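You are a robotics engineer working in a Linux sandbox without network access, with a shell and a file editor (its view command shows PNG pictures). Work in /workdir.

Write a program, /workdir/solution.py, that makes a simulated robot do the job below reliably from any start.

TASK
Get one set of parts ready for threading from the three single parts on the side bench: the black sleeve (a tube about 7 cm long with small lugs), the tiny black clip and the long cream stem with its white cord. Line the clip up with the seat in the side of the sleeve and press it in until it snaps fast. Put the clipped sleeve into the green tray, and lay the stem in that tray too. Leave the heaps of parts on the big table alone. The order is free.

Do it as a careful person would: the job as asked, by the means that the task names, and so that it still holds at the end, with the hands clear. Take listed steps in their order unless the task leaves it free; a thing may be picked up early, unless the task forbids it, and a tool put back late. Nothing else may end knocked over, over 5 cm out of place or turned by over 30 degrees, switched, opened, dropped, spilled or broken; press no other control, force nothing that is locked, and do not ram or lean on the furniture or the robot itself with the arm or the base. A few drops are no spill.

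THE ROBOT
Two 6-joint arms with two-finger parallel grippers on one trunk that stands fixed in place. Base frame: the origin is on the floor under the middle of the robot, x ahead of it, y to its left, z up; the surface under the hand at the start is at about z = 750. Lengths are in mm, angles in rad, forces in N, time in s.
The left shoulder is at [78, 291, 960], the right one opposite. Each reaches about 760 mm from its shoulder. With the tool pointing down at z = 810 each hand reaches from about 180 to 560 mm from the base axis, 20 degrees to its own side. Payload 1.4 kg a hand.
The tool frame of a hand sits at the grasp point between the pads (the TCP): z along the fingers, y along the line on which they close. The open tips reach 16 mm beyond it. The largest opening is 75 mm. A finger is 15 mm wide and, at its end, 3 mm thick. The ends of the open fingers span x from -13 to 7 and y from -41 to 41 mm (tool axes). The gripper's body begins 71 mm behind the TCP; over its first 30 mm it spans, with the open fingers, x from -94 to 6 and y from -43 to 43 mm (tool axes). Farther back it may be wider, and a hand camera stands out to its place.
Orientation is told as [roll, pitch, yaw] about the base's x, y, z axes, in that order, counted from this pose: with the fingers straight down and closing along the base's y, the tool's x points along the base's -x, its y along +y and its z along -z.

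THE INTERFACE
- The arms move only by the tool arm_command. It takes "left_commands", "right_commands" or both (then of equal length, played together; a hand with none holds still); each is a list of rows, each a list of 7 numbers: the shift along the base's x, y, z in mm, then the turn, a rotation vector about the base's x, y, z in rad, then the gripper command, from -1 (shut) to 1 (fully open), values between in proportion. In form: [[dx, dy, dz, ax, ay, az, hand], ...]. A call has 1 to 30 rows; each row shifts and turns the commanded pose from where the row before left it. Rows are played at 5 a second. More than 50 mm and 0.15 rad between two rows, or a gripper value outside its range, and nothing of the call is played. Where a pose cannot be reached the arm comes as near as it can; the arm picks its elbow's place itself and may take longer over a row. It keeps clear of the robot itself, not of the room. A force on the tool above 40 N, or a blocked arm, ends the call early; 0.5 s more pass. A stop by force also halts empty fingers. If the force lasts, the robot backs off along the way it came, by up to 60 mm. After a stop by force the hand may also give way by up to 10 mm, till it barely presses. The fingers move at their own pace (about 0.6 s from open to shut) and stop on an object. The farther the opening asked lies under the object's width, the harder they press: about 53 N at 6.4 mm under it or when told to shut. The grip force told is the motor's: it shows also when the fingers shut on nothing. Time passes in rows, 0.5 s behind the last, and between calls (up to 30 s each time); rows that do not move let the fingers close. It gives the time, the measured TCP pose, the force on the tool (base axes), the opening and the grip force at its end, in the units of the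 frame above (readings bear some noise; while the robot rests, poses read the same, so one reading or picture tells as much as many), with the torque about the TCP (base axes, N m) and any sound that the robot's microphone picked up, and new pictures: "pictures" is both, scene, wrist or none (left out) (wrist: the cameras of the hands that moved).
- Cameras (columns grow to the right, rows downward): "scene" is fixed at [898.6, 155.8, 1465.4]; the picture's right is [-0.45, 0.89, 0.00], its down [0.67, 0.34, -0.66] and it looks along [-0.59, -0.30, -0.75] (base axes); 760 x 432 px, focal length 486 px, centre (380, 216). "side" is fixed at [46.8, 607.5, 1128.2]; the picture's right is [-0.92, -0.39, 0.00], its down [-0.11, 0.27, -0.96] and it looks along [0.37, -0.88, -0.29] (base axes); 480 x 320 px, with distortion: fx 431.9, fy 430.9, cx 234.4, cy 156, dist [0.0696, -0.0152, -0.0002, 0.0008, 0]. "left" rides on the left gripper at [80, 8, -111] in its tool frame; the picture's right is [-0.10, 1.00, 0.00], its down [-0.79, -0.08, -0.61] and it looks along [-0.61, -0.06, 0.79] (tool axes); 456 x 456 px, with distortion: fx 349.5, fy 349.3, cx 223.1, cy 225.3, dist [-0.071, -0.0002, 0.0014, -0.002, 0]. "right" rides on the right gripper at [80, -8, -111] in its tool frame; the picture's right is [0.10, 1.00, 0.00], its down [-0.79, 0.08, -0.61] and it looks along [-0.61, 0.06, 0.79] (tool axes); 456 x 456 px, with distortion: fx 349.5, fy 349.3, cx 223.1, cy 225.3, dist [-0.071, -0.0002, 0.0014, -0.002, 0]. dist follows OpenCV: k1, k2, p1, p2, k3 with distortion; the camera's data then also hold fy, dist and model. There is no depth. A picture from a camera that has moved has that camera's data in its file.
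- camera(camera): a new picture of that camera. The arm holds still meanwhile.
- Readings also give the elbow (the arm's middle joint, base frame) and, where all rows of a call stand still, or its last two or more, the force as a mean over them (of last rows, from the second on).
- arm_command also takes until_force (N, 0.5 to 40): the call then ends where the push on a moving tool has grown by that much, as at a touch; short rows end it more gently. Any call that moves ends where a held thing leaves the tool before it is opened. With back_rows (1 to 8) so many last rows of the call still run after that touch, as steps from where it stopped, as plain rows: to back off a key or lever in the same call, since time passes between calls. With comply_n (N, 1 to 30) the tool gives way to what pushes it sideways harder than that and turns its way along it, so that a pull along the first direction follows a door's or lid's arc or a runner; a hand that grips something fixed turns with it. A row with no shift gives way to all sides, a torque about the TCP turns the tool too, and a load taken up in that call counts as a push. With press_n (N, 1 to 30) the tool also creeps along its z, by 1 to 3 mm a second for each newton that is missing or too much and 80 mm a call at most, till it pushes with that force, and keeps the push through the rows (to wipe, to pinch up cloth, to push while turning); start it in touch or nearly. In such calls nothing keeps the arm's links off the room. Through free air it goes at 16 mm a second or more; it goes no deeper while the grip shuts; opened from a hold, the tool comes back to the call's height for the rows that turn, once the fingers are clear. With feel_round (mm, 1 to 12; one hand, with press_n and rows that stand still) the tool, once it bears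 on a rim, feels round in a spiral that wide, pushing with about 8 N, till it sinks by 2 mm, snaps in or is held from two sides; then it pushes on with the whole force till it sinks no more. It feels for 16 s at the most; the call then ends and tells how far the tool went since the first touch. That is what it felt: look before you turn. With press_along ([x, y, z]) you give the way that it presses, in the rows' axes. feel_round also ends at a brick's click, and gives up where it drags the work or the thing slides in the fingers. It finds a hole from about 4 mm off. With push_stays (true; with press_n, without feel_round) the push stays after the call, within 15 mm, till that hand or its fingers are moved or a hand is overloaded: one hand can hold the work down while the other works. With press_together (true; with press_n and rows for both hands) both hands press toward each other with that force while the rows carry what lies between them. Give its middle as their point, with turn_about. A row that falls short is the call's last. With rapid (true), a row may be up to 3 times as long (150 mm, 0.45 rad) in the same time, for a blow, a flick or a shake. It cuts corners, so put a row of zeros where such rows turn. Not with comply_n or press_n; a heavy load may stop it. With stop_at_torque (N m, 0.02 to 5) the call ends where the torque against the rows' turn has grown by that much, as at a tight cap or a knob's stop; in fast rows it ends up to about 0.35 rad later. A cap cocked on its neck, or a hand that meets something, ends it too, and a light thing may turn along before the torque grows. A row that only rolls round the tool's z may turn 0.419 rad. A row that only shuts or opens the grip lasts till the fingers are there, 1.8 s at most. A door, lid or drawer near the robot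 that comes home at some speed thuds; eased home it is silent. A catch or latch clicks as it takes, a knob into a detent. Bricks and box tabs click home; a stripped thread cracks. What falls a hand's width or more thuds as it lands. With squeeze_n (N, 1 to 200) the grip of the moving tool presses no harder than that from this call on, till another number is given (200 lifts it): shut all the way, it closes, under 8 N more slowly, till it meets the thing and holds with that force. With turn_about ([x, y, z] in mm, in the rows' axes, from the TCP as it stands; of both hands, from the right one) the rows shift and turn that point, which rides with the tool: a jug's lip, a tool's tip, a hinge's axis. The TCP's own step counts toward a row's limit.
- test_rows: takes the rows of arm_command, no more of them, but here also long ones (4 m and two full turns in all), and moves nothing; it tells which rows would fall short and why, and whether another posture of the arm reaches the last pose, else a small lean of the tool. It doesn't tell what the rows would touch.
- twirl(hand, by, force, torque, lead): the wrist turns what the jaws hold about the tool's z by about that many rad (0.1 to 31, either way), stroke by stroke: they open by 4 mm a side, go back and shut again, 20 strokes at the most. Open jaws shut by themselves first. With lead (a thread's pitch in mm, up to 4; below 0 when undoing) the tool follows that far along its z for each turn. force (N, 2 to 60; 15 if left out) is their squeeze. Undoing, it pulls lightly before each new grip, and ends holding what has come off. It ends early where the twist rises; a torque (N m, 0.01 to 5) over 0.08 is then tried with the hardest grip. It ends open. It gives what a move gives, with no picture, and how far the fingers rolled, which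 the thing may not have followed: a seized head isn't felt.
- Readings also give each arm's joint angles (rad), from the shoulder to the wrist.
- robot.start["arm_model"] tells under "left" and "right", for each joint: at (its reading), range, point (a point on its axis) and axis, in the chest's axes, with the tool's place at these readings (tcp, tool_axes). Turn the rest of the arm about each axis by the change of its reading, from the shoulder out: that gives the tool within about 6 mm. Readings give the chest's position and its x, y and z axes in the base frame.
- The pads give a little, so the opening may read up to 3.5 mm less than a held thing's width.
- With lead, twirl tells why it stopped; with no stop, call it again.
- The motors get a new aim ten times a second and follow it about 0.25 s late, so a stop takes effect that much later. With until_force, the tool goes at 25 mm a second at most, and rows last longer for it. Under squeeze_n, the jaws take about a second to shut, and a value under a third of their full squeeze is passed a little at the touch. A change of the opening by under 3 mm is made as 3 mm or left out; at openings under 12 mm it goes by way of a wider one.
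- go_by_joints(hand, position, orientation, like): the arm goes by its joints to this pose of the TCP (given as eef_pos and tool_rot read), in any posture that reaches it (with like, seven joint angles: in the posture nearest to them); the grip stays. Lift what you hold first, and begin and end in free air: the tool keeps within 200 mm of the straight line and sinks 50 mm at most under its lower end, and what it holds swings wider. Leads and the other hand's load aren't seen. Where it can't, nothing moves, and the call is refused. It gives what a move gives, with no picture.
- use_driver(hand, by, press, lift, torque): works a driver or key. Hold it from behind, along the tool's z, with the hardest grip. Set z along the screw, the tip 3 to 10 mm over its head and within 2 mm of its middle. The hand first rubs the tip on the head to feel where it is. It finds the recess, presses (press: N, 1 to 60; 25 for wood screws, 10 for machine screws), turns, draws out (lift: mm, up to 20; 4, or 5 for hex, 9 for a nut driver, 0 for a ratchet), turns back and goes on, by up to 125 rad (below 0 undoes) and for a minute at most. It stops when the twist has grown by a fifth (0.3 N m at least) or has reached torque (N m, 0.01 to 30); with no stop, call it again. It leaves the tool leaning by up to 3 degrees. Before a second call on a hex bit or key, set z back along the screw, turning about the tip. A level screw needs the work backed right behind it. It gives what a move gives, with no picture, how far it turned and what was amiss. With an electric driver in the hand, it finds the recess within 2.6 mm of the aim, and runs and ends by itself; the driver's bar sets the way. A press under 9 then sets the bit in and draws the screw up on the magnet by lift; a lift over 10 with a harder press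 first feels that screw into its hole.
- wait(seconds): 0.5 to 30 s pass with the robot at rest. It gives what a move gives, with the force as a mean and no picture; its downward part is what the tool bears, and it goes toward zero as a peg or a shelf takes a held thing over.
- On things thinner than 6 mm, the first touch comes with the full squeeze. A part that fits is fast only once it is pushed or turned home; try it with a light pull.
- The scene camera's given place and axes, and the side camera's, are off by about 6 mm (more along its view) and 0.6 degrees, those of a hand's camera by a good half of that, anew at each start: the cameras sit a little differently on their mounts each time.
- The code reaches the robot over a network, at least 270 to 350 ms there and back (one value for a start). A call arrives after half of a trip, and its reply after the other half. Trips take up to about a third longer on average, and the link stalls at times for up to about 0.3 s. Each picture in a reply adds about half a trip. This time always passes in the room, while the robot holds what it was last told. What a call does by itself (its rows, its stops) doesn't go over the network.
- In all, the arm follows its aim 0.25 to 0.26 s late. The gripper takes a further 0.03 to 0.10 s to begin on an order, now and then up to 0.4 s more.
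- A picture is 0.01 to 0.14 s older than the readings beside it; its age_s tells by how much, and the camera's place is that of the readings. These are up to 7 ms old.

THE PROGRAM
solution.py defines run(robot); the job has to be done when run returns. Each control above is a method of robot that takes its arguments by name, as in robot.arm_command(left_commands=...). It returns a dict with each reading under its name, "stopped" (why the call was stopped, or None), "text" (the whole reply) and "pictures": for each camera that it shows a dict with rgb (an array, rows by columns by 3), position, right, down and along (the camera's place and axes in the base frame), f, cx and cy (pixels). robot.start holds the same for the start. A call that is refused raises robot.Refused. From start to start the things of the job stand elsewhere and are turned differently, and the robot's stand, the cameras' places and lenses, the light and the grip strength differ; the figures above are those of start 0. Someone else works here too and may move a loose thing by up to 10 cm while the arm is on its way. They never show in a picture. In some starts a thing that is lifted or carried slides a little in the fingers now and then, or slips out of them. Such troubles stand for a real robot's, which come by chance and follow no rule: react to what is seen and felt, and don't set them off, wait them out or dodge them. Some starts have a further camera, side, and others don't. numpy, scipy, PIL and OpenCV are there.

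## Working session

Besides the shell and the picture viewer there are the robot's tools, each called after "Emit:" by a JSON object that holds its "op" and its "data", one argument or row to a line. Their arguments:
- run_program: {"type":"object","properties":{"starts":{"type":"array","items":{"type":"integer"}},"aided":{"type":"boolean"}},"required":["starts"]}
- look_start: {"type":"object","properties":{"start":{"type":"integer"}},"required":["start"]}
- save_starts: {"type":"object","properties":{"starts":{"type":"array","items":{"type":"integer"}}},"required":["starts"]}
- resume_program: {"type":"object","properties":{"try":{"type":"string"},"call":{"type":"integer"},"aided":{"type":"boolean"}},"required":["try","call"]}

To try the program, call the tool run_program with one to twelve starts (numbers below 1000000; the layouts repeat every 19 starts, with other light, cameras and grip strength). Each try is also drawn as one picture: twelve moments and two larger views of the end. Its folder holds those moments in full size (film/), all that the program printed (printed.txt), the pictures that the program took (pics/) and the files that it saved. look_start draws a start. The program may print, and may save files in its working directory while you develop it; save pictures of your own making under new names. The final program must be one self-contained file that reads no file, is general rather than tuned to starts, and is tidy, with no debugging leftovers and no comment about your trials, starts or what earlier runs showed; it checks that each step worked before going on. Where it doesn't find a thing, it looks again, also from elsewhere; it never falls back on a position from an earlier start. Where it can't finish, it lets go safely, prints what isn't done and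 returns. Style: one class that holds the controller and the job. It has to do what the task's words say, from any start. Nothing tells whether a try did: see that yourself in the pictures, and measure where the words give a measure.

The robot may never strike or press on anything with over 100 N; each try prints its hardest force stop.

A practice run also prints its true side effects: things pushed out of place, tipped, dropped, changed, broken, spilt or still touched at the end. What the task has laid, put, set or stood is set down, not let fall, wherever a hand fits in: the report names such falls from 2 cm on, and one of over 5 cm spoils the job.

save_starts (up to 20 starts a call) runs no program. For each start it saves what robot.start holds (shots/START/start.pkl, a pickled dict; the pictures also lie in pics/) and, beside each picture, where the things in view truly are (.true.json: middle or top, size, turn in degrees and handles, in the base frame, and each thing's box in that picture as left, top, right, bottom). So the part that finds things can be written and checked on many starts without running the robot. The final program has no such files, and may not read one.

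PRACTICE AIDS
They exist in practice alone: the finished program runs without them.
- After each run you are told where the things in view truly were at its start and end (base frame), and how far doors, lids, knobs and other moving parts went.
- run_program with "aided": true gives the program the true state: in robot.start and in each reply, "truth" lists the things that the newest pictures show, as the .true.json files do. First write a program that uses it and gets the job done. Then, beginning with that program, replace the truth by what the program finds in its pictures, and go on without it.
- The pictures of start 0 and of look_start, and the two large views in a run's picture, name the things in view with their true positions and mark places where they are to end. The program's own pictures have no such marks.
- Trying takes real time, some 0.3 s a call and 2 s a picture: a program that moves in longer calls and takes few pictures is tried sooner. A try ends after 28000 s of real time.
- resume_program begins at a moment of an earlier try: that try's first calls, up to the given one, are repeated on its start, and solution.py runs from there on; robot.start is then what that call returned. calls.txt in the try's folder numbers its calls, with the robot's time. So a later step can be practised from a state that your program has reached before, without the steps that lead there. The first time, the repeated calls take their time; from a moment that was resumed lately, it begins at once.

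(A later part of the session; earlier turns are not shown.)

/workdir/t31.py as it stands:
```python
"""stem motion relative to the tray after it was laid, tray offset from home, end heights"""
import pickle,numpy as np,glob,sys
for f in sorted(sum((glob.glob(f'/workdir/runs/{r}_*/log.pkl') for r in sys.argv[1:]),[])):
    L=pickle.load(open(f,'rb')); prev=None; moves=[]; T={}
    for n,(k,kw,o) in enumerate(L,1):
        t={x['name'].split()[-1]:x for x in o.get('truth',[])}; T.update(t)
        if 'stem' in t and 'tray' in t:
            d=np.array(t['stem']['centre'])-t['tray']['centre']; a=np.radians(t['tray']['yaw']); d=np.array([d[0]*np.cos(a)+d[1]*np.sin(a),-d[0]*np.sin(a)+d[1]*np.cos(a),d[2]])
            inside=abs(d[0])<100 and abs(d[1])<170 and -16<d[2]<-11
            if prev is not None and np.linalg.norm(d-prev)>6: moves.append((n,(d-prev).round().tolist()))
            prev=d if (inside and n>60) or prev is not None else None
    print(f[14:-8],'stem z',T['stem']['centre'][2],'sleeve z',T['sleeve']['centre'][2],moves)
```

Emit:
{"op": "run_program", "data": {
  "starts": [160,171,172,173,174,175,176,177,178,179,180,181],
  "aided": true
}}

```text
start 160: the program ran to its end; ended at 314 s after 203 calls; force stops 0; side effects: none; picture: runs/062_start160/film.png
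truly, at the start (base frame, mm): spare black sleeve middle [400.0, 204.0, 758.0], turned 168.0 degrees; green tray middle [575.0, -73.0, 776.0], turned 2.0 degrees; spare stem middle [439.0, 26.0, 754.0], turned 10.0 degrees; loose clip middle [330.0, 170.0, 752.0], turned 180.0 degrees; stem's tied cord middle [339.0, -91.0, 752.0]
truly, at the end (base frame, mm): spare black sleeve middle [629.0, -11.0, 762.0], turned 97.0 degrees; green tray middle [578.0, -73.0, 772.0], turned 2.0 degrees; spare stem middle [549.0, -79.0, 759.0], turned 91.0 degrees
truly, parts that move: white tip turns from 0 (shut) to 90 (open) degrees: -1.2 at the start, -85.3 to -0.9 on the way, -1.2 at the end
  [165] heard: snap
Done.

start 171: the program ran to its end; ended at 316 s after 201 calls; force stops 0; side effects: none; picture: runs/062_start171/film.png
truly, at the start (base frame, mm): spare black sleeve middle [294.0, -32.0, 758.0], turned -39.0 degrees; green tray middle [575.0, -173.0, 776.0], turned 2.0 degrees; spare stem middle [439.0, -74.0, 754.0], turned 10.0 degrees; loose clip middle [330.0, 70.0, 752.0], turned 180.0 degrees; stem's tied cord middle [339.0, -191.0, 752.0]
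truly, at the end (base frame, mm): spare black sleeve middle [603.0, -218.0, 762.0], turned 90.0 degrees; green tray middle [574.0, -178.0, 772.0], turned 0.0 degrees; spare stem middle [556.0, -166.0, 758.0], turned 90.0 degrees; stem's tied cord middle [599.0, -254.0, 756.0]; loose clip middle [603.0, -216.0, 771.0], turned -90.0 degrees
truly, parts that move: white tip turns from 0 (shut) to 90 (open) degrees: -1.2 at the start, -89.7 to -1.2 on the way, -4.2 at the end
  [156] heard: snap
Done.

start 172: the program ran to its end; ended at 447 s after 302 calls; force stops 0; side effects: none; picture: runs/062_start172/film.png
truly, at the start (base frame, mm): spare black sleeve middle [269.0, 5.0, 758.0], turned 11.0 degrees; green tray middle [525.0, -173.0, 776.0], turned 2.0 degrees; spare stem middle [389.0, -74.0, 754.0], turned 10.0 degrees; loose clip middle [280.0, 70.0, 752.0], turned 180.0 degrees; stem's tied cord middle [289.0, -191.0, 752.0]
truly, at the end (base frame, mm): spare black sleeve middle [264.0, 81.0, 758.0], turned 1.0 degrees; green tray middle [522.0, -177.0, 772.0], turned 1.0 degrees; spare stem middle [495.0, -170.0, 759.0], turned 90.0 degrees; loose clip middle [280.0, 70.0, 752.0], turned 180.0 degrees; stem's tied cord middle [534.0, -248.0, 756.0]
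truly, parts that move: white tip turns from 0 (shut) to 90 (open) degrees: -1.2 at the start, -82.9 to -1.2 on the way, -1.2 at the end
  [26] MOVED tray [546.0, -271.0, 784.0] [546.0, -270.0, 772.0]
Setback: the clip is nowhere to be seen.
   at [243]
Setback: the clip is nowhere to be seen.
   at [261]
Setback: the clip is nowhere to be seen.
   at [280]
Setback: the clip is nowhere to be seen.
   at [299]
Not done: the clip is not fast in the sleeve; the sleeve is not in the tray.

start 173: the program ran to its end; ended at 309 s after 202 calls; force stops 0; side effects: none; picture: runs/062_start173/film.png
truly, at the start (base frame, mm): spare black sleeve middle [418.0, 144.0, 758.0], turned -70.0 degrees; green tray middle [525.0, -123.0, 776.0], turned 2.0 degrees; spare stem middle [389.0, -24.0, 754.0], turned 10.0 degrees; stem's tied cord middle [289.0, -141.0, 752.0]; loose clip middle [280.0, 120.0, 752.0], turned 180.0 degrees
truly, at the end (base frame, mm): spare black sleeve middle [555.0, -60.0, 762.0], turned -91.0 degrees; green tray middle [524.0, -127.0, 772.0], turned 2.0 degrees; spare stem middle [493.0, -126.0, 759.0], turned 90.0 degrees; stem's tied cord middle [535.0, -208.0, 756.0]; white tip middle [492.0, -11.0, 757.0], turned to -1.2 degrees (shut 0.0, open 90.0)
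truly, parts that move: white tip turns from 0 (shut) to 90 (open) degrees: -1.2 at the start, -76.8 to 2.2 on the way, -1.2 at the end
  [164] heard: snap
Done.

start 174: the program ran to its end; ended at 347 s after 213 calls; force stops 0; side effects: none; picture: runs/062_start174/film.png
truly, at the start (base frame, mm): spare black sleeve middle [334.0, 154.0, 758.0], turned 30.0 degrees; green tray middle [525.0, -123.0, 776.0], turned 2.0 degrees; spare stem middle [389.0, -24.0, 754.0], turned 10.0 degrees; stem's tied cord middle [289.0, -141.0, 752.0]; loose clip middle [280.0, 120.0, 752.0], turned 180.0 degrees
truly, at the end (base frame, mm): spare black sleeve middle [585.0, -40.0, 762.0], turned -88.0 degrees; green tray middle [530.0, -116.0, 772.0], turned 2.0 degrees; spare stem middle [503.0, -119.0, 759.0], turned 91.0 degrees; stem's tied cord middle [505.0, -209.0, 756.0]
truly, parts that move: white tip turns from 0 (shut) to 90 (open) degrees: -0.9 at the start, -82.3 to -0.9 on the way, -1.2 at the end
  [22] stopped in row 10 (right hand): the held thing left the tool; the commanded pose is now the measured one
Setback: stopped in row 10 (right hand): the held thing left the tool; the commanded pose is now the measured one.
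   at [22]
  [40] stopped in row 1 (right hand): the held thing left the tool; the commanded pose is now the measured one
Setback: stopped in row 1 (right hand): the held thing left the tool; the commanded pose is now the measured one.
   at [40]
  [175] heard: snap
Done.

start 175: the program ran to its end; ended at 318 s after 197 calls; force stops 0; side effects: none; picture: runs/062_start175/film.png
truly, at the start (base frame, mm): spare black sleeve middle [432.0, 133.0, 758.0], turned 14.0 degrees; green tray middle [575.0, -123.0, 776.0], turned 2.0 degrees; spare stem middle [439.0, -24.0, 754.0], turned 10.0 degrees; loose clip middle [330.0, 120.0, 752.0], turned 180.0 degrees; stem's tied cord middle [339.0, -141.0, 752.0]
truly, at the end (base frame, mm): spare black sleeve middle [641.0, -60.0, 762.0], turned -91.0 degrees; green tray middle [583.0, -131.0, 772.0], turned 0.0 degrees; spare stem middle [556.0, -138.0, 759.0], turned 90.0 degrees
truly, parts that move: white tip turns from 0 (shut) to 90 (open) degrees: -1.2 at the start, -89.5 to -1.2 on the way, -1.2 at the end
  [160] heard: snap
Done.

start 176: the program ran to its end; ended at 297 s after 195 calls; force stops 0; side effects: none; picture: runs/062_start176/film.png
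truly, at the start (base frame, mm): spare black sleeve middle [394.0, 142.0, 758.0], turned -62.0 degrees; green tray middle [525.0, -173.0, 776.0], turned 2.0 degrees; spare stem middle [389.0, -74.0, 754.0], turned 10.0 degrees; stem's tied cord middle [289.0, -191.0, 752.0]; loose clip middle [280.0, 70.0, 752.0], turned 180.0 degrees
truly, at the end (base frame, mm): spare black sleeve middle [589.0, -114.0, 762.0], turned -94.0 degrees; green tray middle [526.0, -176.0, 772.0], turned 1.0 degrees; spare stem middle [500.0, -173.0, 759.0], turned 91.0 degrees; stem's tied cord middle [537.0, -258.0, 756.0]; white tip middle [498.0, -59.0, 757.0], turned to -1.2 degrees (shut 0.0, open 90.0)
truly, parts that move: white tip turns from 0 (shut) to 90 (open) degrees: -1.2 at the start, -80.9 to -1.2 on the way, -1.2 at the end
  [156] heard: snap
Done.

start 177: the program ran to its end; ended at 368 s after 226 calls; force stops 0; side effects: none; picture: runs/062_start177/film.png
truly, at the start (base frame, mm): spare black sleeve middle [256.0, -53.0, 758.0], turned 83.0 degrees; green tray middle [520.0, -176.0, 776.0], turned 3.0 degrees; spare stem middle [383.0, -76.0, 754.0], turned 7.0 degrees; loose clip middle [280.0, 70.0, 752.0], turned 180.0 degrees; stem's tied cord middle [245.0, -162.0, 760.0]
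truly, at the end (base frame, mm): spare black sleeve middle [462.0, -225.0, 762.0], turned -83.0 degrees; green tray middle [519.0, -181.0, 772.0], turned 4.0 degrees; spare stem middle [492.0, -171.0, 758.0], turned -87.0 degrees; loose clip middle [462.0, -227.0, 771.0], turned 97.0 degrees; white tip middle [498.0, -285.0, 757.0], turned to -3.4 degrees (shut 0.0, open 90.0); stem's tied cord middle [487.0, -101.0, 756.0]
truly, parts that move: white tip turns from 0 (shut) to 90 (open) degrees: -2 at the start, -3.4 to -2 on the way, -3.4 at the end
  [25] stopped in row 1 (right hand): the held thing left the tool; the commanded pose is now the measured one
Setback: stopped in row 1 (right hand): the held thing left the tool; the commanded pose is now the measured one.
   at [25]
  [185] heard: snap
Done.

start 178: the program ran to its end; ended at 323 s after 198 calls; force stops 0; side effects: none; picture: runs/062_start178/film.png
truly, at the start (base frame, mm): spare black sleeve middle [367.0, -20.0, 758.0], turned -142.0 degrees; green tray middle [623.0, 125.0, 776.0], turned 92.0 degrees; spare stem middle [524.0, -11.0, 754.0], turned 100.0 degrees; loose clip middle [380.0, -120.0, 752.0], turned -90.0 degrees; stem's tied cord middle [641.0, -111.0, 752.0]
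truly, at the end (base frame, mm): spare black sleeve middle [551.0, 120.0, 762.0], turned 3.0 degrees; green tray middle [620.0, 141.0, 772.0], turned 92.0 degrees; spare stem middle [618.0, 170.0, 759.0], turned -178.0 degrees; white tip middle [503.0, 165.0, 757.0], turned to -1.2 degrees (shut 0.0, open 90.0); loose clip middle [553.0, 120.0, 771.0], turned 3.0 degrees
truly, parts that move: white tip turns from 0 (shut) to 90 (open) degrees: -1.2 at the start, -73.9 to -1.2 on the way, -1.2 at the end
  [156] heard: snap
Done.

start 179: the program ran to its end; ended at 294 s after 192 calls; force stops 0; side effects: none; picture: runs/062_start179/film.png
truly, at the start (base frame, mm): spare black sleeve middle [400.0, 204.0, 758.0], turned 168.0 degrees; green tray middle [575.0, -73.0, 776.0], turned 2.0 degrees; spare stem middle [439.0, 26.0, 754.0], turned 10.0 degrees; loose clip middle [330.0, 170.0, 752.0], turned 180.0 degrees; stem's tied cord middle [339.0, -91.0, 752.0]
truly, at the end (base frame, mm): spare black sleeve middle [627.0, -14.0, 762.0], turned 91.0 degrees; green tray middle [579.0, -85.0, 772.0], turned 1.0 degrees; spare stem middle [547.0, -78.0, 759.0], turned 89.0 degrees; stem's tied cord middle [589.0, -170.0, 756.0]
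truly, parts that move: white tip turns from 0 (shut) to 90 (open) degrees: -1.2 at the start, -85.3 to -1.1 on the way, -1.2 at the end
  [154] heard: snap
Done.

start 180: the program ran to its end; ended at 351 s after 221 calls; force stops 0; side effects: none; picture: runs/062_start180/film.png
truly, at the start (base frame, mm): spare black sleeve middle [288.0, -89.0, 758.0], turned -64.0 degrees; green tray middle [575.0, -223.0, 776.0], turned 2.0 degrees; spare stem middle [439.0, -124.0, 754.0], turned 10.0 degrees; loose clip middle [330.0, 20.0, 752.0], turned 180.0 degrees; stem's tied cord middle [339.0, -241.0, 752.0]
truly, at the end (base frame, mm): spare black sleeve middle [589.0, -236.0, 762.0], turned 93.0 degrees; green tray middle [569.0, -223.0, 772.0], turned 2.0 degrees; spare stem middle [541.0, -249.0, 759.0], turned -88.0 degrees; white tip middle [544.0, -363.0, 757.0], turned to -0.9 degrees (shut 0.0, open 90.0); stem's tied cord middle [524.0, -122.0, 756.0]; loose clip middle [589.0, -234.0, 771.0], turned -88.0 degrees
truly, parts that move: white tip turns from 0 (shut) to 90 (open) degrees: -1.2 at the start, -81.6 to -0.9 on the way, -0.9 at the end
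  [176] heard: snap
Done.

start 181: the program ran to its end; ended at 310 s after 196 calls; force stops 0; side effects: none; picture: runs/062_start181/film.png
truly, at the start (base frame, mm): spare black sleeve middle [265.0, -5.0, 758.0], turned 52.0 degrees; green tray middle [525.0, -173.0, 776.0], turned 2.0 degrees; spare stem middle [389.0, -74.0, 754.0], turned 10.0 degrees; loose clip middle [280.0, 70.0, 752.0], turned 180.0 degrees; stem's tied cord middle [289.0, -191.0, 752.0]
truly, at the end (base frame, mm): spare black sleeve middle [541.0, -133.0, 762.0], turned 93.0 degrees; green tray middle [520.0, -182.0, 772.0], turned 2.0 degrees; spare stem middle [490.0, -187.0, 759.0], turned 90.0 degrees; stem's tied cord middle [538.0, -277.0, 756.0]; white tip middle [489.0, -73.0, 757.0], turned to -1.2 degrees (shut 0.0, open 90.0); loose clip middle [541.0, -131.0, 771.0], turned -87.0 degrees
truly, parts that move: white tip turns from 0 (shut) to 90 (open) degrees: -1.2 at the start, -80.3 to -1.1 on the way, -1.2 at the end
  [159] heard: snap
Done.
```

```bash
cd /workdir; python3 t31.py 062; cat runs/062_start172/more.txt | cut -c1-200 | sed -n '20,110p'
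```

```text
062_start160 stem z 759.0 sleeve z 762.0 []
062_start171 stem z 758.0 sleeve z 762.0 [(194, [9.0, 0.0, -1.0])]
062_start172 stem z 759.0 sleeve z 758.0 []
062_start173 stem z 759.0 sleeve z 762.0 []
062_start174 stem z 759.0 sleeve z 762.0 []
062_start175 stem z 759.0 sleeve z 762.0 []
062_start176 stem z 759.0 sleeve z 762.0 []
062_start177 stem z 758.0 sleeve z 762.0 []
062_start178 stem z 759.0 sleeve z 762.0 []
062_start179 stem z 759.0 sleeve z 762.0 []
062_start180 stem z 759.0 sleeve z 762.0 []
062_start181 stem z 759.0 sleeve z 762.0 []
[81] r tray [ 0.  98.5 24.   0.   0. ] [ 6.3 -8.7  0.   0.   0.  -0. ] [-18.4  96.    0.    0.    0.   -0. ]
[85] r clasp tray 2.8 [ 447.9 -271.5  774.5]
[92] r search tray 0 [ 515.  -169.4  750.4    0.     0.     1.6]
[92] r left the clip is not fast in the sleeve the sleeve is not in the tray
[93] r search sleeve 0 [261.6  13.6 758.4   0.    0.   -3. ]
[94] r search clip 0 [272.2  78.4 752.5   0.    0.    2.9]
[100] l hand [[ 1.02 -1.37 -1.96] [ 1.69 -0.64 -1.93] [ 0.89 -0.96 -3.3 ]] [ 1.55  0.17 -2.4 ] [-1.57 -1.1   0.09] 0.94
[102] l recognise clip [275.3  67.6 752.5] [  0.    0.  171.3] 1.49
[104] l recognise sleeve [267.5   1.2 759.1] [-0.4  0.  10.7] 1.85
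[104] l sleeve plan [-26.4   0.   -6.   -0.2   0. ] [260.  120.  758.4   0.    0.    0. ]
[108] l recognise sleeve [268.1   3.  760.3] [-0.3  0.  10.9] 1.83
[113] l clasp sleeve 18.4 [242.5  -1.9 754.1]
[129] l search tray 0 [ 515.3 -169.6  750.6    0.     0.     1.6]
[129] l left the clip is not fast in the sleeve the sleeve is not in the tray
[130] l search sleeve 0 [256.6 129.5 758.4   0.    0.    3.1]
[131] l search clip 0 [272.9  78.4 752.5   0.    0.    2.9]
[135] l recognise clip [275.2  67.4 752.5] [  0.    0.  170.8] 1.47
[137] l recognise sleeve [264.7 118.  758.6] [  0.4   0.  359.5] 1.94
[137] l sleeve plan [-26.4   0.   -6.   -0.2   0. ] [260.   40.  758.4   0.    0.    0. ]
[141] l recognise sleeve [263.  118.3 758.7] [  0.8   0.  359.7] 1.88
[146] l clasp sleeve 18.4 [237.5 117.1 753. ]
[162] l search tray 0 [ 515.5 -169.7  750.3    0.     0.     1.6]
[162] l left the clip is not fast in the sleeve the sleeve is not in the tray
[163] l search sleeve 0 [255.2  48.4 758.4   0.    0.    3.1]
[164] l search clip 0 [273.1  77.8 752.5   0.    0.    2.9]
[168] l recognise clip [275.1  67.8 752.5] [  0.   0. 170.] 1.66
[170] l recognise sleeve [260.6  36.1 759.6] [ -0.1   0.  360.1] 1.95
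[170] l sleeve plan [-26.4   0.   -6.   -0.2   0. ] [260.  160.  758.4   0.    0.    0. ]
[174] l recognise sleeve [260.7  37.9 759.7] [  0.1   0.  360.7] 1.92
[179] l clasp sleeve 18.4 [235.2  38.1 753.7]
[194] l search tray 0 [ 515.6 -169.8  750.1    0.     0.     1.6]
[194] l left the clip is not fast in the sleeve the sleeve is not in the tray
[195] l search sleeve 0 [256.3 171.1 758.4   0.    0.    3.1]
[196] l search clip 0 [273.3  78.1 752.5   0.    0.    2.9]
[199] l recognise clip [275.4  67.9 752.5] [  0.    0.  171.5] 1.75
[201] l recognise sleeve [263.2 159.7 757.9] [ -0.    0.  359.4] 1.91
[201] l sleeve plan [-26.4   0.   -6.   -0.2   0. ] [260.   80.  758.4   0.    0.    0. ]
[205] l recognise sleeve [261.7 160.3 758.4] [  1.    0.  359.7] 1.86
[210] l clasp sleeve 18.4 [235.5 161.1 752.3]
[225] l search tray 0 [ 515.5 -169.7  749.8    0.     0.     1.6]
[225] l left the clip is not fast in the sleeve the sleeve is not in the tray
[226] l search sleeve 0 [258.2  89.1 758.4   0.    0.    3.1]
[243] SETBACK the clip is nowhere to be seen
[245] r search tray 0 [ 515.6 -169.8  750.1    0.     0.     1.6]
[245] r left the clip is not fast in the sleeve the sleeve is not in the tray
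[246] r search sleeve 0 [258.5  89.  758.4   0.    0.    3.1]
[261] SETBACK the clip is nowhere to be seen
[264] r search tray 0 [ 515.5 -169.7  749.9    0.     0.     1.6]
[264] r left the clip is not fast in the sleeve the sleeve is not in the tray
[265] r search sleeve 0 [258.4  89.  758.4   0.    0.    3.1]
[280] SETBACK the clip is nowhere to be seen
[283] r search tray 0 [ 515.6 -169.7  750.1    0.     0.     1.6]
[283] r left the clip is not fast in the sleeve the sleeve is not in the tray
[284] r search sleeve 0 [258.5  89.  758.4   0.    0.    3.1]
[299] SETBACK the clip is nowhere to be seen
[302] r search tray 0 [ 515.6 -169.8  750.2    0.     0.     1.6]
[302] r left the clip is not fast in the sleeve the sleeve is not in the tray
```

View /workdir/runs/062_start172/film.png

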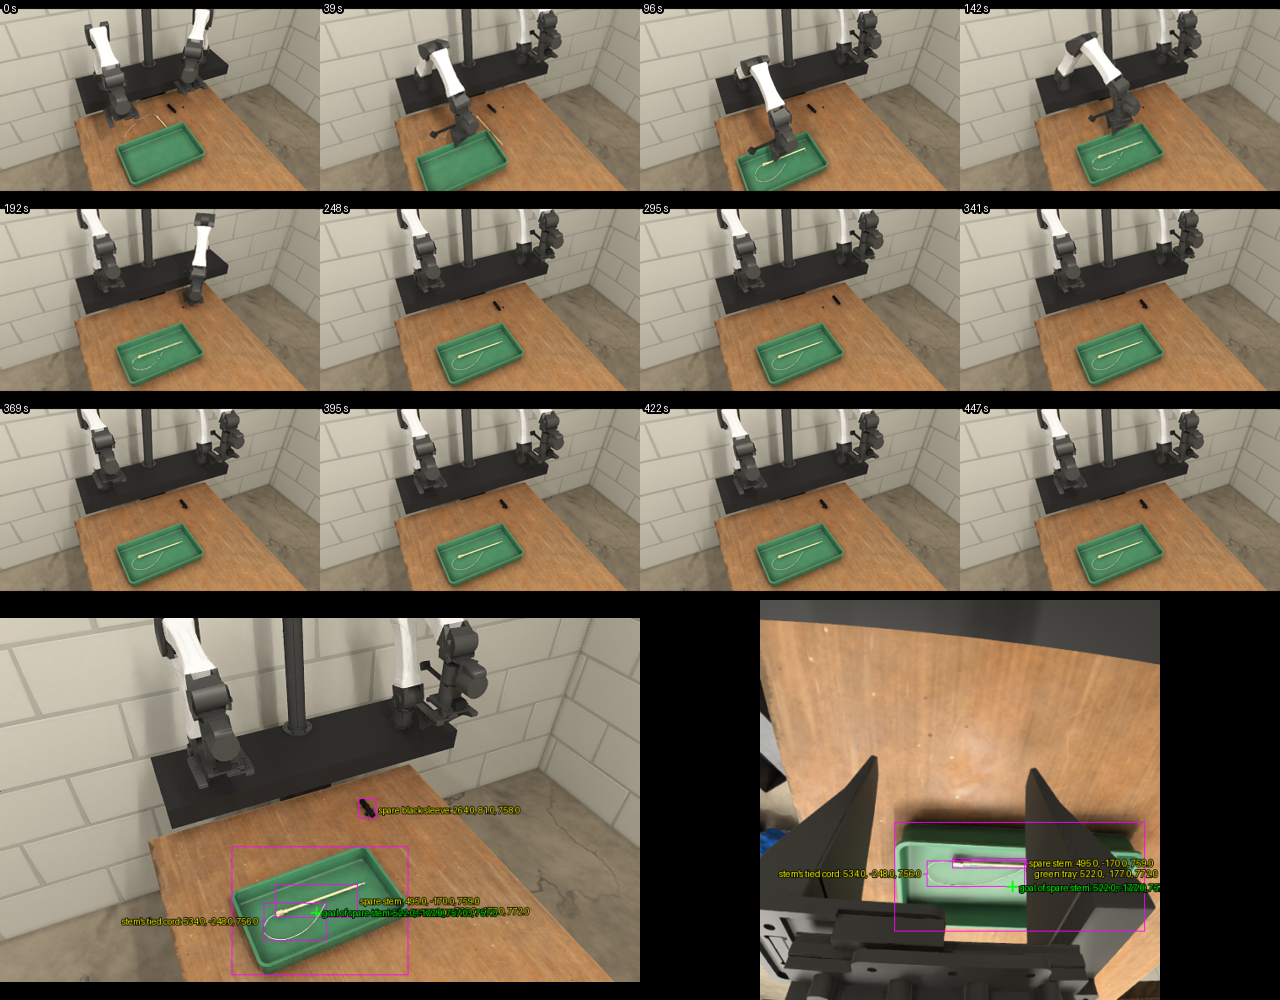

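```bash
cd /workdir && wc -l src/*.py && cat src/job.py
```

```text
  276 src/ctl.py
   50 src/dev.py
  234 src/geo.py
  573 src/job.py
   11 src/res.py
  382 src/see.py
   15 src/x1.py
   16 src/x10.py
   22 src/x2.py
   26 src/x3.py
   25 src/x4.py
   15 src/x5.py
    5 src/x6.py
   15 src/x7.py
   17 src/x8.py
   19 src/x9.py
 1701 total

    def log(self, *a, **k):
        pass

    def outlooks(self):
        """Pictures of the bench: first the scene camera's, then the hands' from above."""
        self.for_each_arm(self.park)
        yield self.overview()
        for arm in self.arms:
            self.arm, inward = arm, -np.sign(arm.pivots[0][1])
            for swing in (1.0, 0.5, 0.0):
                tip = np.r_[arm.pivots[0][:2], PARK_HEIGHT] + 340 * heading(inward * swing)
                self.travel(tip, attitude(inward * swing), tolerance=None)
                self.set_gap(FULL_GAP)
                yield self.look()
            self.park()

    def distance(self, pose):
        """How far a thing lies from the nearer shoulder, seen from above."""
        return min(np.linalg.norm(pose[:2] - arm.pivots[0][:2]) for arm in self.arms)

    def search(self, name, find):
        """The first pose that find gives within reach, but for sightings that proved wrong before."""
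        for number, view in enumerate(self.outlooks()):
            self.view = view
            poses = [pose for pose in find(view) if self.distance(pose) < RANGES[name] and pose[0] > TRUNK_FRONT]
            for pose in poses[:2]:
                self.sightings[name] = Sighting(name, number, *np.round(pose[:2] / 20))
                if self.sightings[name] not in self.mistakes:
                    self.log("search", name, number, pose)
                    return pose
            if name in tray_contents(view) and self.sightings.get(name) not in self.mistakes:
                self.stowed.add(name)
                raise Setback(f"the {name} already lies in the tray")
        self.mistakes.clear()
        raise Setback(f"the {name} is nowhere to be seen")

    @contextlib.contextmanager
    def verifying(self, name):
        """Go after the last sighting of a thing; it counts as a mistake unless that works out."""
        self.mistakes.add(self.sightings[name])
        yield
        self.mistakes.remove(self.sightings[name])

    def search_part(self, name):
        return self.search(name, lambda view: find_black_parts(view)[name])

    def recognise(self, view, name, expected, trust=0.1):
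        """The pose of the sleeve or the clip in a hand's picture; trust favours the expected way round."""
        guesses = sorted(find_black_parts(view)[name], key=lambda pose: np.linalg.norm(pose[:2] - expected[:2]))
        for guess in guesses[:3] + [expected]:
            pose, share = max(fit_any_way(view, name, guess),
                              key=lambda fit: fit[1] * (1 + trust * np.cos(fit[0][5] - expected[5])))
            self.log("recognise", name, pose=pose, score=share / FIT_TO_KNOW[name], view=view)
            if share > FIT_TO_KNOW[name] and np.linalg.norm(pose[:2] - expected[:2]) < 150:
                return pose
        raise Setback(f"the {name} is not where it seemed to be")

    def track(self, view, name, pose):
        """Fit a thing anew that was seen close by a moment ago."""
        near, wide = (fit_part(view, name, pose, reach) for reach in (8, 16))
        pose, share = wide if wide[1] > 1.1 * near[1] else near
        self.log("track", name, pose=pose, score=share / FIT_TO_FOLLOW[name], view=view)
        if share < FIT_TO_FOLLOW[name]:
            raise Setback(f"the {name} has gone from its place")
        return pose

    def hover(self, place, axes):
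        """With open fingers, get a picture of a place from above; the hand is measured on the way."""
        above = np.r_[place[:2], CRUISE] + 8 * axes[:, 0]
        for _ in range(12):
            if not self.reaches(above, axes, 20):
                above -= 10 * heading(self.bearing(above))
        self.travel(above, axes)
        self.set_gap(FULL_GAP)
        if self.arm.measured_at is None or np.linalg.norm(above - self.arm.measured_at) > 160:
            self.measure_hand()
        return self.look()

    def locate(self, name, guess):
        """Go and look where the sleeve or the clip is thought to lie; gives its pose as the hand sees it."""
        axes = self.grip_for(guess)[1]
        if axes is None or name == "clip":
            axes = attitude(self.bearing(guess[:3]))
        with self.verifying(name):
            return self.recognise(self.hover(guess, axes), name, guess, trust=0)

    # ------------------------------------------------------------ choosing poses

    def strain(self, tip, axes):
        """A cost for how far the arm has to stretch and twist to take a pose."""
        twist = abs(wrap(np.arctan2(-axes[1, 0], -axes[0, 0]) - self.bearing(tip)))
        stretched = np.linalg.norm(tip + axes @ (WRIST - TIP) - self.arm.pivots[1])
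        return max(stretched, 300) + 4 * max(stretched - 470, 0) + 30 * twist + 2000 * max(twist - 1.8, 0)

    def grip_for(self, pose):
        """The cost and the axes of the arm's best upright pose along the sleeve or the clip."""
        tip, options = pose[:3], []
        for axes in (attitude(pose[5]), attitude(pose[5] + np.pi)):
            if self.reaches(tip, axes) and self.reaches(tip + 35 * UP, axes):
                clear = clears_trunk(tip - 20 * UP, axes) and clears_tray(tip, axes, self.tray)
                options.append((self.strain(tip, axes) + CRAMPED * (not clear), axes))
        return min(options, key=lambda option: option[0], default=(np.inf, None))

    def plan_carry(self, pose, grips, rests, tray=None):
        """The arm's best way to take a thing to one of the rests.

        The hand has to stay off the walls of the tray, if its pose is given.
        """
        def feasible(options):
            rated = [(cost, self.strain(*in_hand(at, grip)), grip, at) for cost, grip, at in options]
            for cost, strain, grip, at in sorted(rated, key=lambda option: option[0] + option[1]):
                tip, axes = in_hand(at, grip)
                if (strain < CRAMPED and clears_trunk(tip, axes) and (tray is None or clears_tray(tip, axes, tray))
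                        and self.reaches(tip + 55 * UP, axes) and self.reaches(tip, axes)):
                    yield cost + strain, grip, at

        plans = []
        for cost, grip, _ in itertools.islice(feasible((cost, grip, pose) for cost, grip in grips), 40):
            plans += itertools.islice(feasible((cost + more, grip, rest) for more, rest in rests), 1)
        return Plan(*min(plans, key=lambda plan: plan[0], default=(np.inf, None, None)))

    def choose_arm(self, cost):
        """Take the arm for which the cost is least, and park the other."""
        costs = self.for_each_arm(cost)
        best = int(np.argmin(costs))
        if np.isinf(costs[best]):
            self.set_caution(-5)
            raise Setback("neither arm can reach")
        self.arm = self.arms[1 - best]
        self.park()
        self.arm = self.arms[best]

    def set_caution(self, caution):
        for arm in self.arms:
            arm.caution = caution

    def along(self, pose):
        """Upright axes along a thing, turned as little as possible from the present ones."""
        yaw = yaw_and_lean(self.pose()[1])[0]
        return attitude(yaw + wrap(pose[5] - yaw, np.pi))

    # ------------------------------------------------------------ taking and setting down

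    def holds(self):
        return self.arm.grip == -1 and self.reading("finger_gap") > 1.8

    def clasp(self, name, least, most):
        """Shut the fingers and check that they hold something of the right width."""
        self.arm.taken_at = self.pose()
        self.set_gap(0)
        self.log("clasp", name, self.reading("finger_gap"), self.arm.taken_at[0])
        if not least < self.reading("finger_gap") < most:
            raise Setback(f"the fingers missed the {name}")

    def take_from_table(self, name, least, most):
        """Feel for the table and clasp what lies there; gives by how much the hand reads too high."""
        self.touch_down(TABLE)
        self.clasp(name, least, most)
        return self.arm.taken_at[0][2] - TABLE

    def set_down(self, tip, axes, gap):
        """Lower what the hand holds till it rests, let go and lift the hand clear."""
        self.move(tip + 14 * UP, axes, step=8, tolerance=5)
        if not self.holds():
            raise Setback("the fingers have lost their load")
        self.touch_down(tip[2])
        self.release(tip, axes, gap)

    def release(self, tip, axes, gap):
        self.set_gap(gap)
        self.rise(25)
        self.move(np.r_[tip[:2], CRUISE - 20], axes)

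    def let_go(self):
        """After a setback: put back what the hand holds, or else just open it, and lift it clear."""
        def put_back():
            tip, axes = self.arm.taken_at
            self.travel(tip + 14 * UP, axes, max(tip[2] + 25, min(self.pose()[0][2], CRUISE)))
            self.set_down(tip, axes, 30)

        def put_down():
            self.touch_down(min(self.pose()[0][2], TABLE + 30))

        def withdraw():
            self.set_gap(max(self.reading("finger_gap"), 30))
            self.move(self.pose()[0] + 45 * UP)

        for step in (put_back, put_down, withdraw):
            if step is withdraw or self.holds():
                with contextlib.suppress(Setback, self.robot.Refused):
                    step()

    # ------------------------------------------------------------ tray and stem

    def check_tray(self):
        if not tray_is_at(self.overview(), self.tray):
            raise Setback("the tray has been moved")

    def carry_tray(self, goals):
        """Take the tray by its wall to the best of the goals. Once filled it is slid, so that nothing jumps."""
        self.choose_arm(lambda: self.plan_carry(self.tray, TRAY_GRIPS, goals).cost)
        _, grip, goal = self.plan_carry(self.tray, TRAY_GRIPS, goals)
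        view = self.hover(*in_hand(self.tray, grip))
        self.check_tray()
        seen = refit_tray(view, self.tray)
        if seen is None:
            raise Setback("the hand does not see the tray's wall")
        self.log("tray", grip, seen - self.tray, goal - self.tray)
        seen[2] = TABLE
        tip, axes = in_hand(seen, grip)
        self.set_gap(45)
        self.move(tip + 35 * UP, axes, step=12, tolerance=4)
        self.move(tip, axes, step=10, tolerance=4)
        self.clasp("tray", 1.8, 9)
        if self.tray_home is None:
            self.tray_home = self.tray
        end, end_axes = in_hand(seen + goal - self.tray, grip)
        if self.stowed:
            self.move(end + 3 * UP, end_axes, step=10, tolerance=6)
            self.release(end, end_axes, 45)
        else:
            self.move(tip + 22 * UP, axes, step=6, tolerance=5)
            self.move(end + 22 * UP, end_axes, step=10)
            self.set_down(end, end_axes, 45)

    def places_aside(self, stem):
        """Places with their costs where the tray frees the stem and can take it, with bare wood on the way."""
        floor = np.array(list(itertools.product(range(-175, 176, 5), range(-105, 106, 5), [0])), float)
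        taken, places = clutter(self.view) - UNSEEN, []
        for shift in itertools.product(range(-180, 181, 20), repeat=2):
            goal = self.tray + np.r_[shift, 0, 0, 0, 0]
            if box_distance(stretch(stem, 0, STEM_LENGTH), goal, TRAY_HALF).min() > 30:
                points = np.vstack(placed([floor], goal) + placed([floor], (self.tray + goal) / 2))
                points = points[box_distance(points, self.tray, TRAY_HALF) > 12]
                places.append((3 * np.hypot(*shift) + 2.5 * (sample(self.view, taken, points) + UNSEEN).sum()
                               + 8 * max(self.distance(goal) - 520, 0), goal))
        return [(cost + self.stem_cost(stem, goal) / 4, goal)
                for cost, goal in sorted(places, key=lambda place: place[0])[:6]]

    def plan_stem(self, stem, tray):
        return self.plan_carry(stem, STEM_GRIPS, stem_rests(tray), tray)

    def stem_cost(self, stem, tray):
        return min(self.for_each_arm(lambda: self.plan_stem(stem, tray).cost))

    def stow_stem(self):
        """Lay the stem in the tray; if the tray stands on it or too far off, that is moved first."""
        stem = self.search("stem", find_stems)
        if (box_distance(stretch(stem, -20, STEM_LENGTH), self.tray, TRAY_HALF).min() < 12
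                or self.distance(self.tray) > EASY_REACH or np.isinf(self.stem_cost(stem, self.tray))):
            return self.carry_tray(self.places_aside(stem))
        self.choose_arm(lambda: self.plan_stem(stem, self.tray).cost)
        axes = attitude(stem[5] + self.plan_stem(stem, self.tray).grip[4])
        with self.verifying("stem"):
            stems = find_stems(self.hover(max(stretch(stem, 15, 200), key=lambda point: point @ axes[:, 0]), axes))
            self.log("stem", *stems)
            if not stems:
                raise Setback("the stem is not where it seemed to be")
        stem = stems[0] if np.cos(stems[0][5] - stem[5]) > 0 else end_for_end(stems[0])
        _, grip, rest = self.plan_stem(stem, self.tray)
        if grip is None:
            raise OutOfReach("the stem is out of reach")
        self.log("stem plan", grip, rest)
        self.straddle_stem(stem, grip)
        too_high = self.take_from_table("stem", 3.5, 13)
        self.lay_stem(stem, raised(rest, too_high), grip)

    def straddle_stem(self, stem, grip):
        """Bring the open fingers down to both sides of the shaft, as the hand sees it from close by."""
        tip, axes = in_hand(stem, grip)
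        self.set_gap(34)
        self.travel(tip + 30 * UP, axes, CRUISE - 20)
        for seen in map(stem_pose, cream_stretches(self.look())):
            aside, askew = local(tip, seen)[1], wrap(seen[5] - stem[5], np.pi)
            if abs(aside) < 25 and abs(askew) < 0.25:
                break
        else:
            raise Setback("the stem has gone from its place")
        tip, axes = tip - aside * axes_of(seen)[:, 1], turn(askew * UP) @ axes
        self.move(tip + 17 * UP, axes, step=8, tolerance=5)

    def lay_stem(self, stem, rest, grip):
        """Lift the stem till the cord hangs free, and bring it down head first: the cord trails into the tray."""
        x, y, _ = local(rest[:3], self.tray)
        entry = in_tray(self.tray, -x, y - np.copysign(75, y), CORD_FREE - TABLE, 0, rest[5] - self.tray[5])
        ahead = np.r_[12 * heading(rest[5]), 0, 0, 0]
        low = raised(rest + ahead, 55)
        self.rise(25)
        for height in (60, 190):
            self.move(*self.leaned(raised(stem, height), grip), step=20)
        for tries_left in (2, 1, 0):
            self.move(*self.leaned(entry, grip), step=20)
            self.check_tray()
            self.move(*self.leaned(0.4 * entry + 0.6 * low, grip), step=15)
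            self.move(*in_hand(low, grip), step=12, tolerance=8)
            place = self.place_by_walls(rest, grip)
            self.move(*in_hand(raised(place + ahead, 20), grip), step=10)
            if not (tries_left and cord_hangs_out(self.overview(), self.tray)):
                break
            self.log("cord out")
            self.move(*in_hand(low, grip), step=12)
        self.stem_in_tray = local(stretch(rest, -10, STEM_LENGTH + 10), self.tray)
        self.set_down(*in_hand(place, grip), 26)
        self.confirm_stowed("stem")

    def place_by_walls(self, rest, grip):
        """With a thing held over its rest, set that right by where the hand sees the tray's walls."""
        seen = refit_tray(self.look(), self.tray)
        self.log("walls", None if seen is None else carried(rest, self.tray, seen) - rest)
        places = [] if seen is None else np.linspace(carried(rest, self.tray, seen), rest, 4)
        return next((place for place in places if self.reaches(*in_hand(raised(place, 20), grip), 5)), rest)

    def confirm_stowed(self, name):
        """Check with the hand's camera that the thing just set down lies in the tray."""
        self.set_gap(50)
        self.stowed |= {name} & tray_contents(self.look())
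        self.log("stowed", name, name in self.stowed)

    def return_tray(self):
        self.carry_tray([(40 * short, self.tray_home - (short, 0, 0, 0, 0, 0)) for short in (0, 15)])

    # ------------------------------------------------------------ clip and sleeve

    def come_over(self, name, pose, travel_height=CRUISE):
        """Bring the fingertips over the sleeve or the clip and along it; gives its pose from there.

        Fingers that hold something keep a little to the side, so that they do not hide it.
        """
        for _ in range(3):
            axes = self.grip_for(pose)[1]
            if axes is None:
                raise OutOfReach(f"the {name} is out of reach")
            above = pose[:3] + 32 * UP - 8 * axes[:, 0]
            aside = (22 if self.holds() else 0) * axes[:, 1]
            tips = sorted((above + aside, above - aside), key=lambda tip: -box_distance(tip, self.tray, TRAY_HALF))
            self.travel(next((tip for tip in tips if self.reaches(tip, axes, 5)), above), axes, travel_height)
            expected, pose = pose, self.recognise(self.look(), name, pose)
            if np.linalg.norm(pose[:2] - expected[:2]) < 20 and abs(wrap(pose[5] - expected[5], np.pi)) < 0.3:
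                return pose
        raise Setback(f"the {name} does not stay in its place")

    def pick_clip(self, clip):
        """Grip the clip a little above its foot; gives how far that stands out of the fingers."""
        clip = self.come_over("clip", clip)
        self.set_gap(20)
        self.move(clip[:3] + 9 * UP, self.along(clip), step=6)
        view = self.look()
        clip = self.track(view, "clip", clip)
        upright = self.along(clip)
        self.stroke(clip[:3] + 5 * UP - self.pose()[0], upright)
        self.arm.lead = self.lead()
        self.touch_down(TABLE)
        table = self.pose()[0][2]
        self.log("table", table)
        clip[:3] = on_plane(view, project(view, clip[:3]), table + CLIP_HEIGHT / 2)[0]
        shift = (CLIP_FOOT + 0.5) * UP
        for _ in range(10):
            self.stroke(shift, upright)
            clip = self.track(self.look(), "clip", clip)
            tip, axes = self.pose()
            error = tip - np.r_[clip[:2], table + CLIP_FOOT]
            self.log("pick", error @ axes * (1, 1, -1), np.degrees(turn_between(axes, self.along(clip))))
            if (abs(error @ axes) < (1.8, 2.5, 0.6)).all():
                break
            shift = -0.7 * error
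        else:
            raise Setback("the fingers would not settle at the clip")
        self.hold(0.7 * self.lead() + 0.3 * self.arm.rising)
        self.clasp("clip", 5, 8.5)
        foot = max(self.pose()[0][2] - table, 0)
        self.rise(25)
        return foot

    def clip_in_hand(self, foot):
        """The place of the held clip's foot in the tool's axes, seen in the slit between the fingers."""
        view, (tip, axes), gap = self.look(), self.pose(), self.reading("finger_gap")
        far, near = dark_stretch(view, tip + (foot - CLIP_HEIGHT) * axes[:, 2], axes[:, 0], 14)
        self.log("in hand", far, near, foot, gap)
        if not (5 < gap < 8.5 and 7 < near - far < 16):
            raise Setback("the clip is not rightly in the fingers")
        return np.array([far + 5.2, 0, foot])

    def line_up(self, sleeve, foot, tolerance):
        """Set the clip's foot, at this place in the tool's axes, onto the seat; gives the sleeve's pose."""
        def error_now():
            tip, axes = self.pose()
            return tip + axes @ foot - sleeve[:3] - axes_of(sleeve) @ SEAT

        shift, height, touching, pushes = 9 * UP - error_now(), 5.5, False, []
        for count in range(16):
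            self.stroke(shift, self.along(sleeve))
            pushes.append(self.reading("force")[2])
            if pushes[-1] > np.median(pushes[:3]) + 7:
                break
            view, (tip, axes) = self.look(), self.pose()
            view.hidden.append((CLIP[0] + foot - (0, 0, CLIP_HEIGHT / 2)) @ axes.T + tip)
            sleeve = self.track(view, "sleeve", sleeve)
            error = error_now()
            if touching:
                ray = tip - view.eye
                error = error - ray * (error[2] - 0.4) / ray[2]
            aligned = (abs(error @ axes)[:2] < tolerance).all()
            self.log("seat", touching, error @ turn(sleeve[5] * UP), error_now()[2], np.degrees(turn_between(axes, self.along(sleeve))), self.reading("force")[2], np.sign(-axes[:,0]@heading(sleeve[5])))
            if touching and aligned:
                return sleeve
            if touching:
                shift = -0.6 * error * (1, 1, 0)
                continue
            self.arm.lead = self.lead()
            shift = (height * UP - error) * (0.7 if count else 1)
            if aligned and abs(error[2] - height) < 2.5:
                shift[2], touching = -1.5 - error[2], True
        raise Setback("the hand would not line up with the seat")

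    def press(self):
        """Press straight down, harder and harder, till a snap is heard; then ease off."""
        start, tip, heard = self.arm.aim, self.pose()[0], len(self.sounds)
        for force in range(6, 28, 3):
            jacobian = self.kinematics(self.reading("joint angles")[JOINTS])[2]
            lead = jacobian @ (jacobian.T @ np.r_[-force * UP, 0, 0, 0] / STIFFNESS)
            self.play(self.line(self.arm.aim, led(start, lead), 4))
            way = self.pose()[0] - tip
            self.log("push", force, way, self.reading("force"))
            if len(self.sounds) > heard or np.linalg.norm(way[:2]) > 3 or way[2] < -7:
                break
        self.play(self.line(self.arm.aim, start, 6))
        self.rise(25)

    def clip_is_fast(self):
        """Whether the last thing heard of the clip was that it snapped in, not that it popped out."""
        return re.findall("snap|pop", " ".join(self.sounds))[-1:] == ["snap"]

    def snap_clip(self):
        """Lay the clip on the seat and press it in. A clip that lies there from before is pressed again."""
        sleeve = self.search_part("sleeve")
        try:
            clip = self.search_part("clip")
        except Setback:
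            if not self.clip_was_seated:
                raise
            return self.press_again(sleeve)
        if all(self.for_each_arm(lambda: self.grip_for(sleeve)[0] > CRAMPED or np.isinf(self.grip_for(clip)[0]))):
            with self.verifying("clip"):
                self.choose_arm(lambda: self.grip_for(clip)[0])
            return self.carry_sleeve(sleeve, self.places_on_table(self.locate("clip", clip)))
        self.choose_arm(lambda: max(self.grip_for(sleeve)[0], self.grip_for(clip)[0]))
        sleeve, clip = self.locate("sleeve", sleeve), self.locate("clip", clip)
        if np.isinf(self.grip_for(sleeve)[0]):
            raise OutOfReach("the sleeve is out of reach")
        foot = self.pick_clip(clip)
        self.clip_in_hand(foot)
        sleeve = self.come_over("sleeve", sleeve, TABLE + 35)
        sleeve = self.line_up(sleeve, self.clip_in_hand(foot), (1.0, 1.0))
        self.hold((self.arm.lead + self.arm.rising) / 2)
        self.clip_was_seated = True
        self.set_gap(25)
        self.rise(12)
        self.log("after", "open")
        self.press_clip(sleeve)

    def press_clip(self, sleeve):
        """Press on the clip that lies on the seat, with the tips of both fingers."""
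        self.set_gap(PRESS_GAP)
        for _ in range(2):
            sleeve = self.line_up(sleeve, np.array([0, 0, CLIP_HEIGHT]), (1.5, 1.0))
            self.press()
            self.log("after", "press")
            if self.clip_is_fast():
                return
        raise Setback("the clip did not snap")

    def press_again(self, sleeve):
        self.choose_arm(lambda: self.grip_for(sleeve)[0])
        self.press_clip(self.come_over("sleeve", self.locate("sleeve", sleeve)))

    def places_on_table(self, near):
        """Poses for the sleeve on bare wood between the arms, with costs that grow with the way to near."""
        bare, around = ~clutter(self.view), box(range(-50, 51, 10), range(-50, 51, 10), (0,))
        spots = [np.array([x, y, TABLE + SLEEVE_RADIUS]) for x in range(260, 421, 40) for y in range(-200, 201, 40)]
        return [(2000 + 3 * np.linalg.norm(spot[:2] - near[:2]), np.r_[spot, 0, 0, yaw])
                for spot in spots
                if box_distance(spot, self.tray, TRAY_HALF) > 120 and sample(self.view, bare, spot + around).all()
                for yaw in np.arange(4) * np.pi / 2]

    def stow_sleeve(self):
        """Put the sleeve on a free spot of the tray's floor, or else nearer to it for the other arm."""
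        sleeve, rests = self.search_part("sleeve"), []
        free = ~grown(~self.view.green | thin_and_white(self.view), 2)
        around = box(range(-40, 41, 5), range(-20, 21, 5), (-SLEEVE_RADIUS,))
        for cost, rest in sleeve_rests(self.tray):
            points = placed([around], rest)[0]
            if self.stem_in_tray is not None:
                stem = placed([self.stem_in_tray], self.tray)[0]
                cost += 40 * max(25 - box_distance(stem, rest, (36, 20)).min(), 0)
            rests.append((cost + 6000 * (1 - sample(self.view, free, points).mean()), rest))
        self.carry_sleeve(sleeve, rests + self.places_on_table(self.tray))
        self.confirm_stowed("sleeve")

    def carry_sleeve(self, sleeve, rests):
        """Take the sleeve by its thick end and set it down at the best of the rests."""
        self.choose_arm(lambda: self.plan_carry(sleeve, SLEEVE_GRIPS, rests, self.tray).cost)
        sleeve = self.locate("sleeve", sleeve)
        _, grip, rest = self.plan_carry(sleeve, SLEEVE_GRIPS, rests, self.tray)
        if grip is None:
            raise OutOfReach("the sleeve is out of reach")
        self.log("sleeve plan", grip, rest)
        tip, axes = in_hand(sleeve, grip)
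        self.set_gap(40)
        self.travel(tip + 35 * UP, axes)
        seen = self.recognise(self.look(), "sleeve", sleeve)
        if np.linalg.norm(seen[:2] - sleeve[:2]) > 25 or abs(wrap(seen[5] - sleeve[5])) > 0.3:
            raise Setback("the sleeve has gone from its place")
        tip, axes = in_hand(seen * (1, 1, 1, 0, 0, 1), grip)
        self.move(tip + 18 * UP, axes, step=8, tolerance=3)
        self.move(tip + 4 * UP, axes, step=5)
        rest = raised(rest, self.take_from_table("sleeve", 11, 24))
        self.rise(25)
        tip, axes = in_hand(rest, grip)
        self.travel(tip + 55 * UP, axes, tip[2] + 60)
        self.check_tray()
        place = self.place_by_walls(rest, grip) if box_distance(rest[:3], self.tray, TRAY_HALF) < 0 else rest
        self.move(*in_hand(raised(place, 55), grip), step=12)
        self.set_down(*in_hand(place, grip), 32)

    # ------------------------------------------------------------ the job

    def find_tray(self):
        """Find the tray anew. As it stands on the table, it also tells how high the scene camera truly is."""
        tray = self.search("tray", find_trays)
        if self.sightings["tray"].outlook == 0:
            self.scene_drop += tray[2] - TABLE
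        tray[2] = TABLE
        if self.tray is not None:
            tray[5] = self.tray[5] + wrap(tray[5] - self.tray[5], np.pi)
        if self.tray_home is not None and np.linalg.norm(tray[:2] - self.tray_home[:2]) < 28:
            self.tray_home = None
        self.tray = tray

    def left_to_do(self):
        """The steps that are not done, in their order, each with what is lacking.

        A tray that was set aside goes back once it holds the stem, or last of all if its place is far off.
        """
        steps = [(self.stow_stem, "stem" in self.stowed, "the stem is not in the tray"),
                 (self.snap_clip, self.clip_is_fast(), "the clip is not fast in the sleeve"),
                 (self.stow_sleeve, "sleeve" in self.stowed, "the sleeve is not in the tray")]
        if self.tray_home is not None:
            place = len(steps) if self.distance(self.tray_home) > EASY_REACH else 1
            steps.insert(place, (self.return_tray, False, "the tray is not back in its place"))
        return {step: lack for step, done, lack in steps if not done}

    def work(self):
        """Take the steps one by one, each from a fresh look at the bench, and tell what is left undone."""
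        tries = collections.Counter()
        for _ in range(MOST_ROUNDS):
            try:
                self.find_tray()
                self.log("left", *self.left_to_do().values())
                steps = [step for step in self.left_to_do()
                         if tries[step] < MOST_TRIES and (step != self.stow_sleeve or self.clip_is_fast())]
                if not steps:
                    break
                tries[steps[0]] += 1
                steps[0]()
                self.set_caution(0)
            except (Setback, self.robot.Refused) as setback:
                print(f"Setback: {setback}.")
                if isinstance(setback, OutOfReach):
                    self.arm.caution += 15
                self.let_go()
        lacks = self.left_to_do().values()
        print(f"Not done: {'; '.join(lacks)}." if lacks else "Done.")
```

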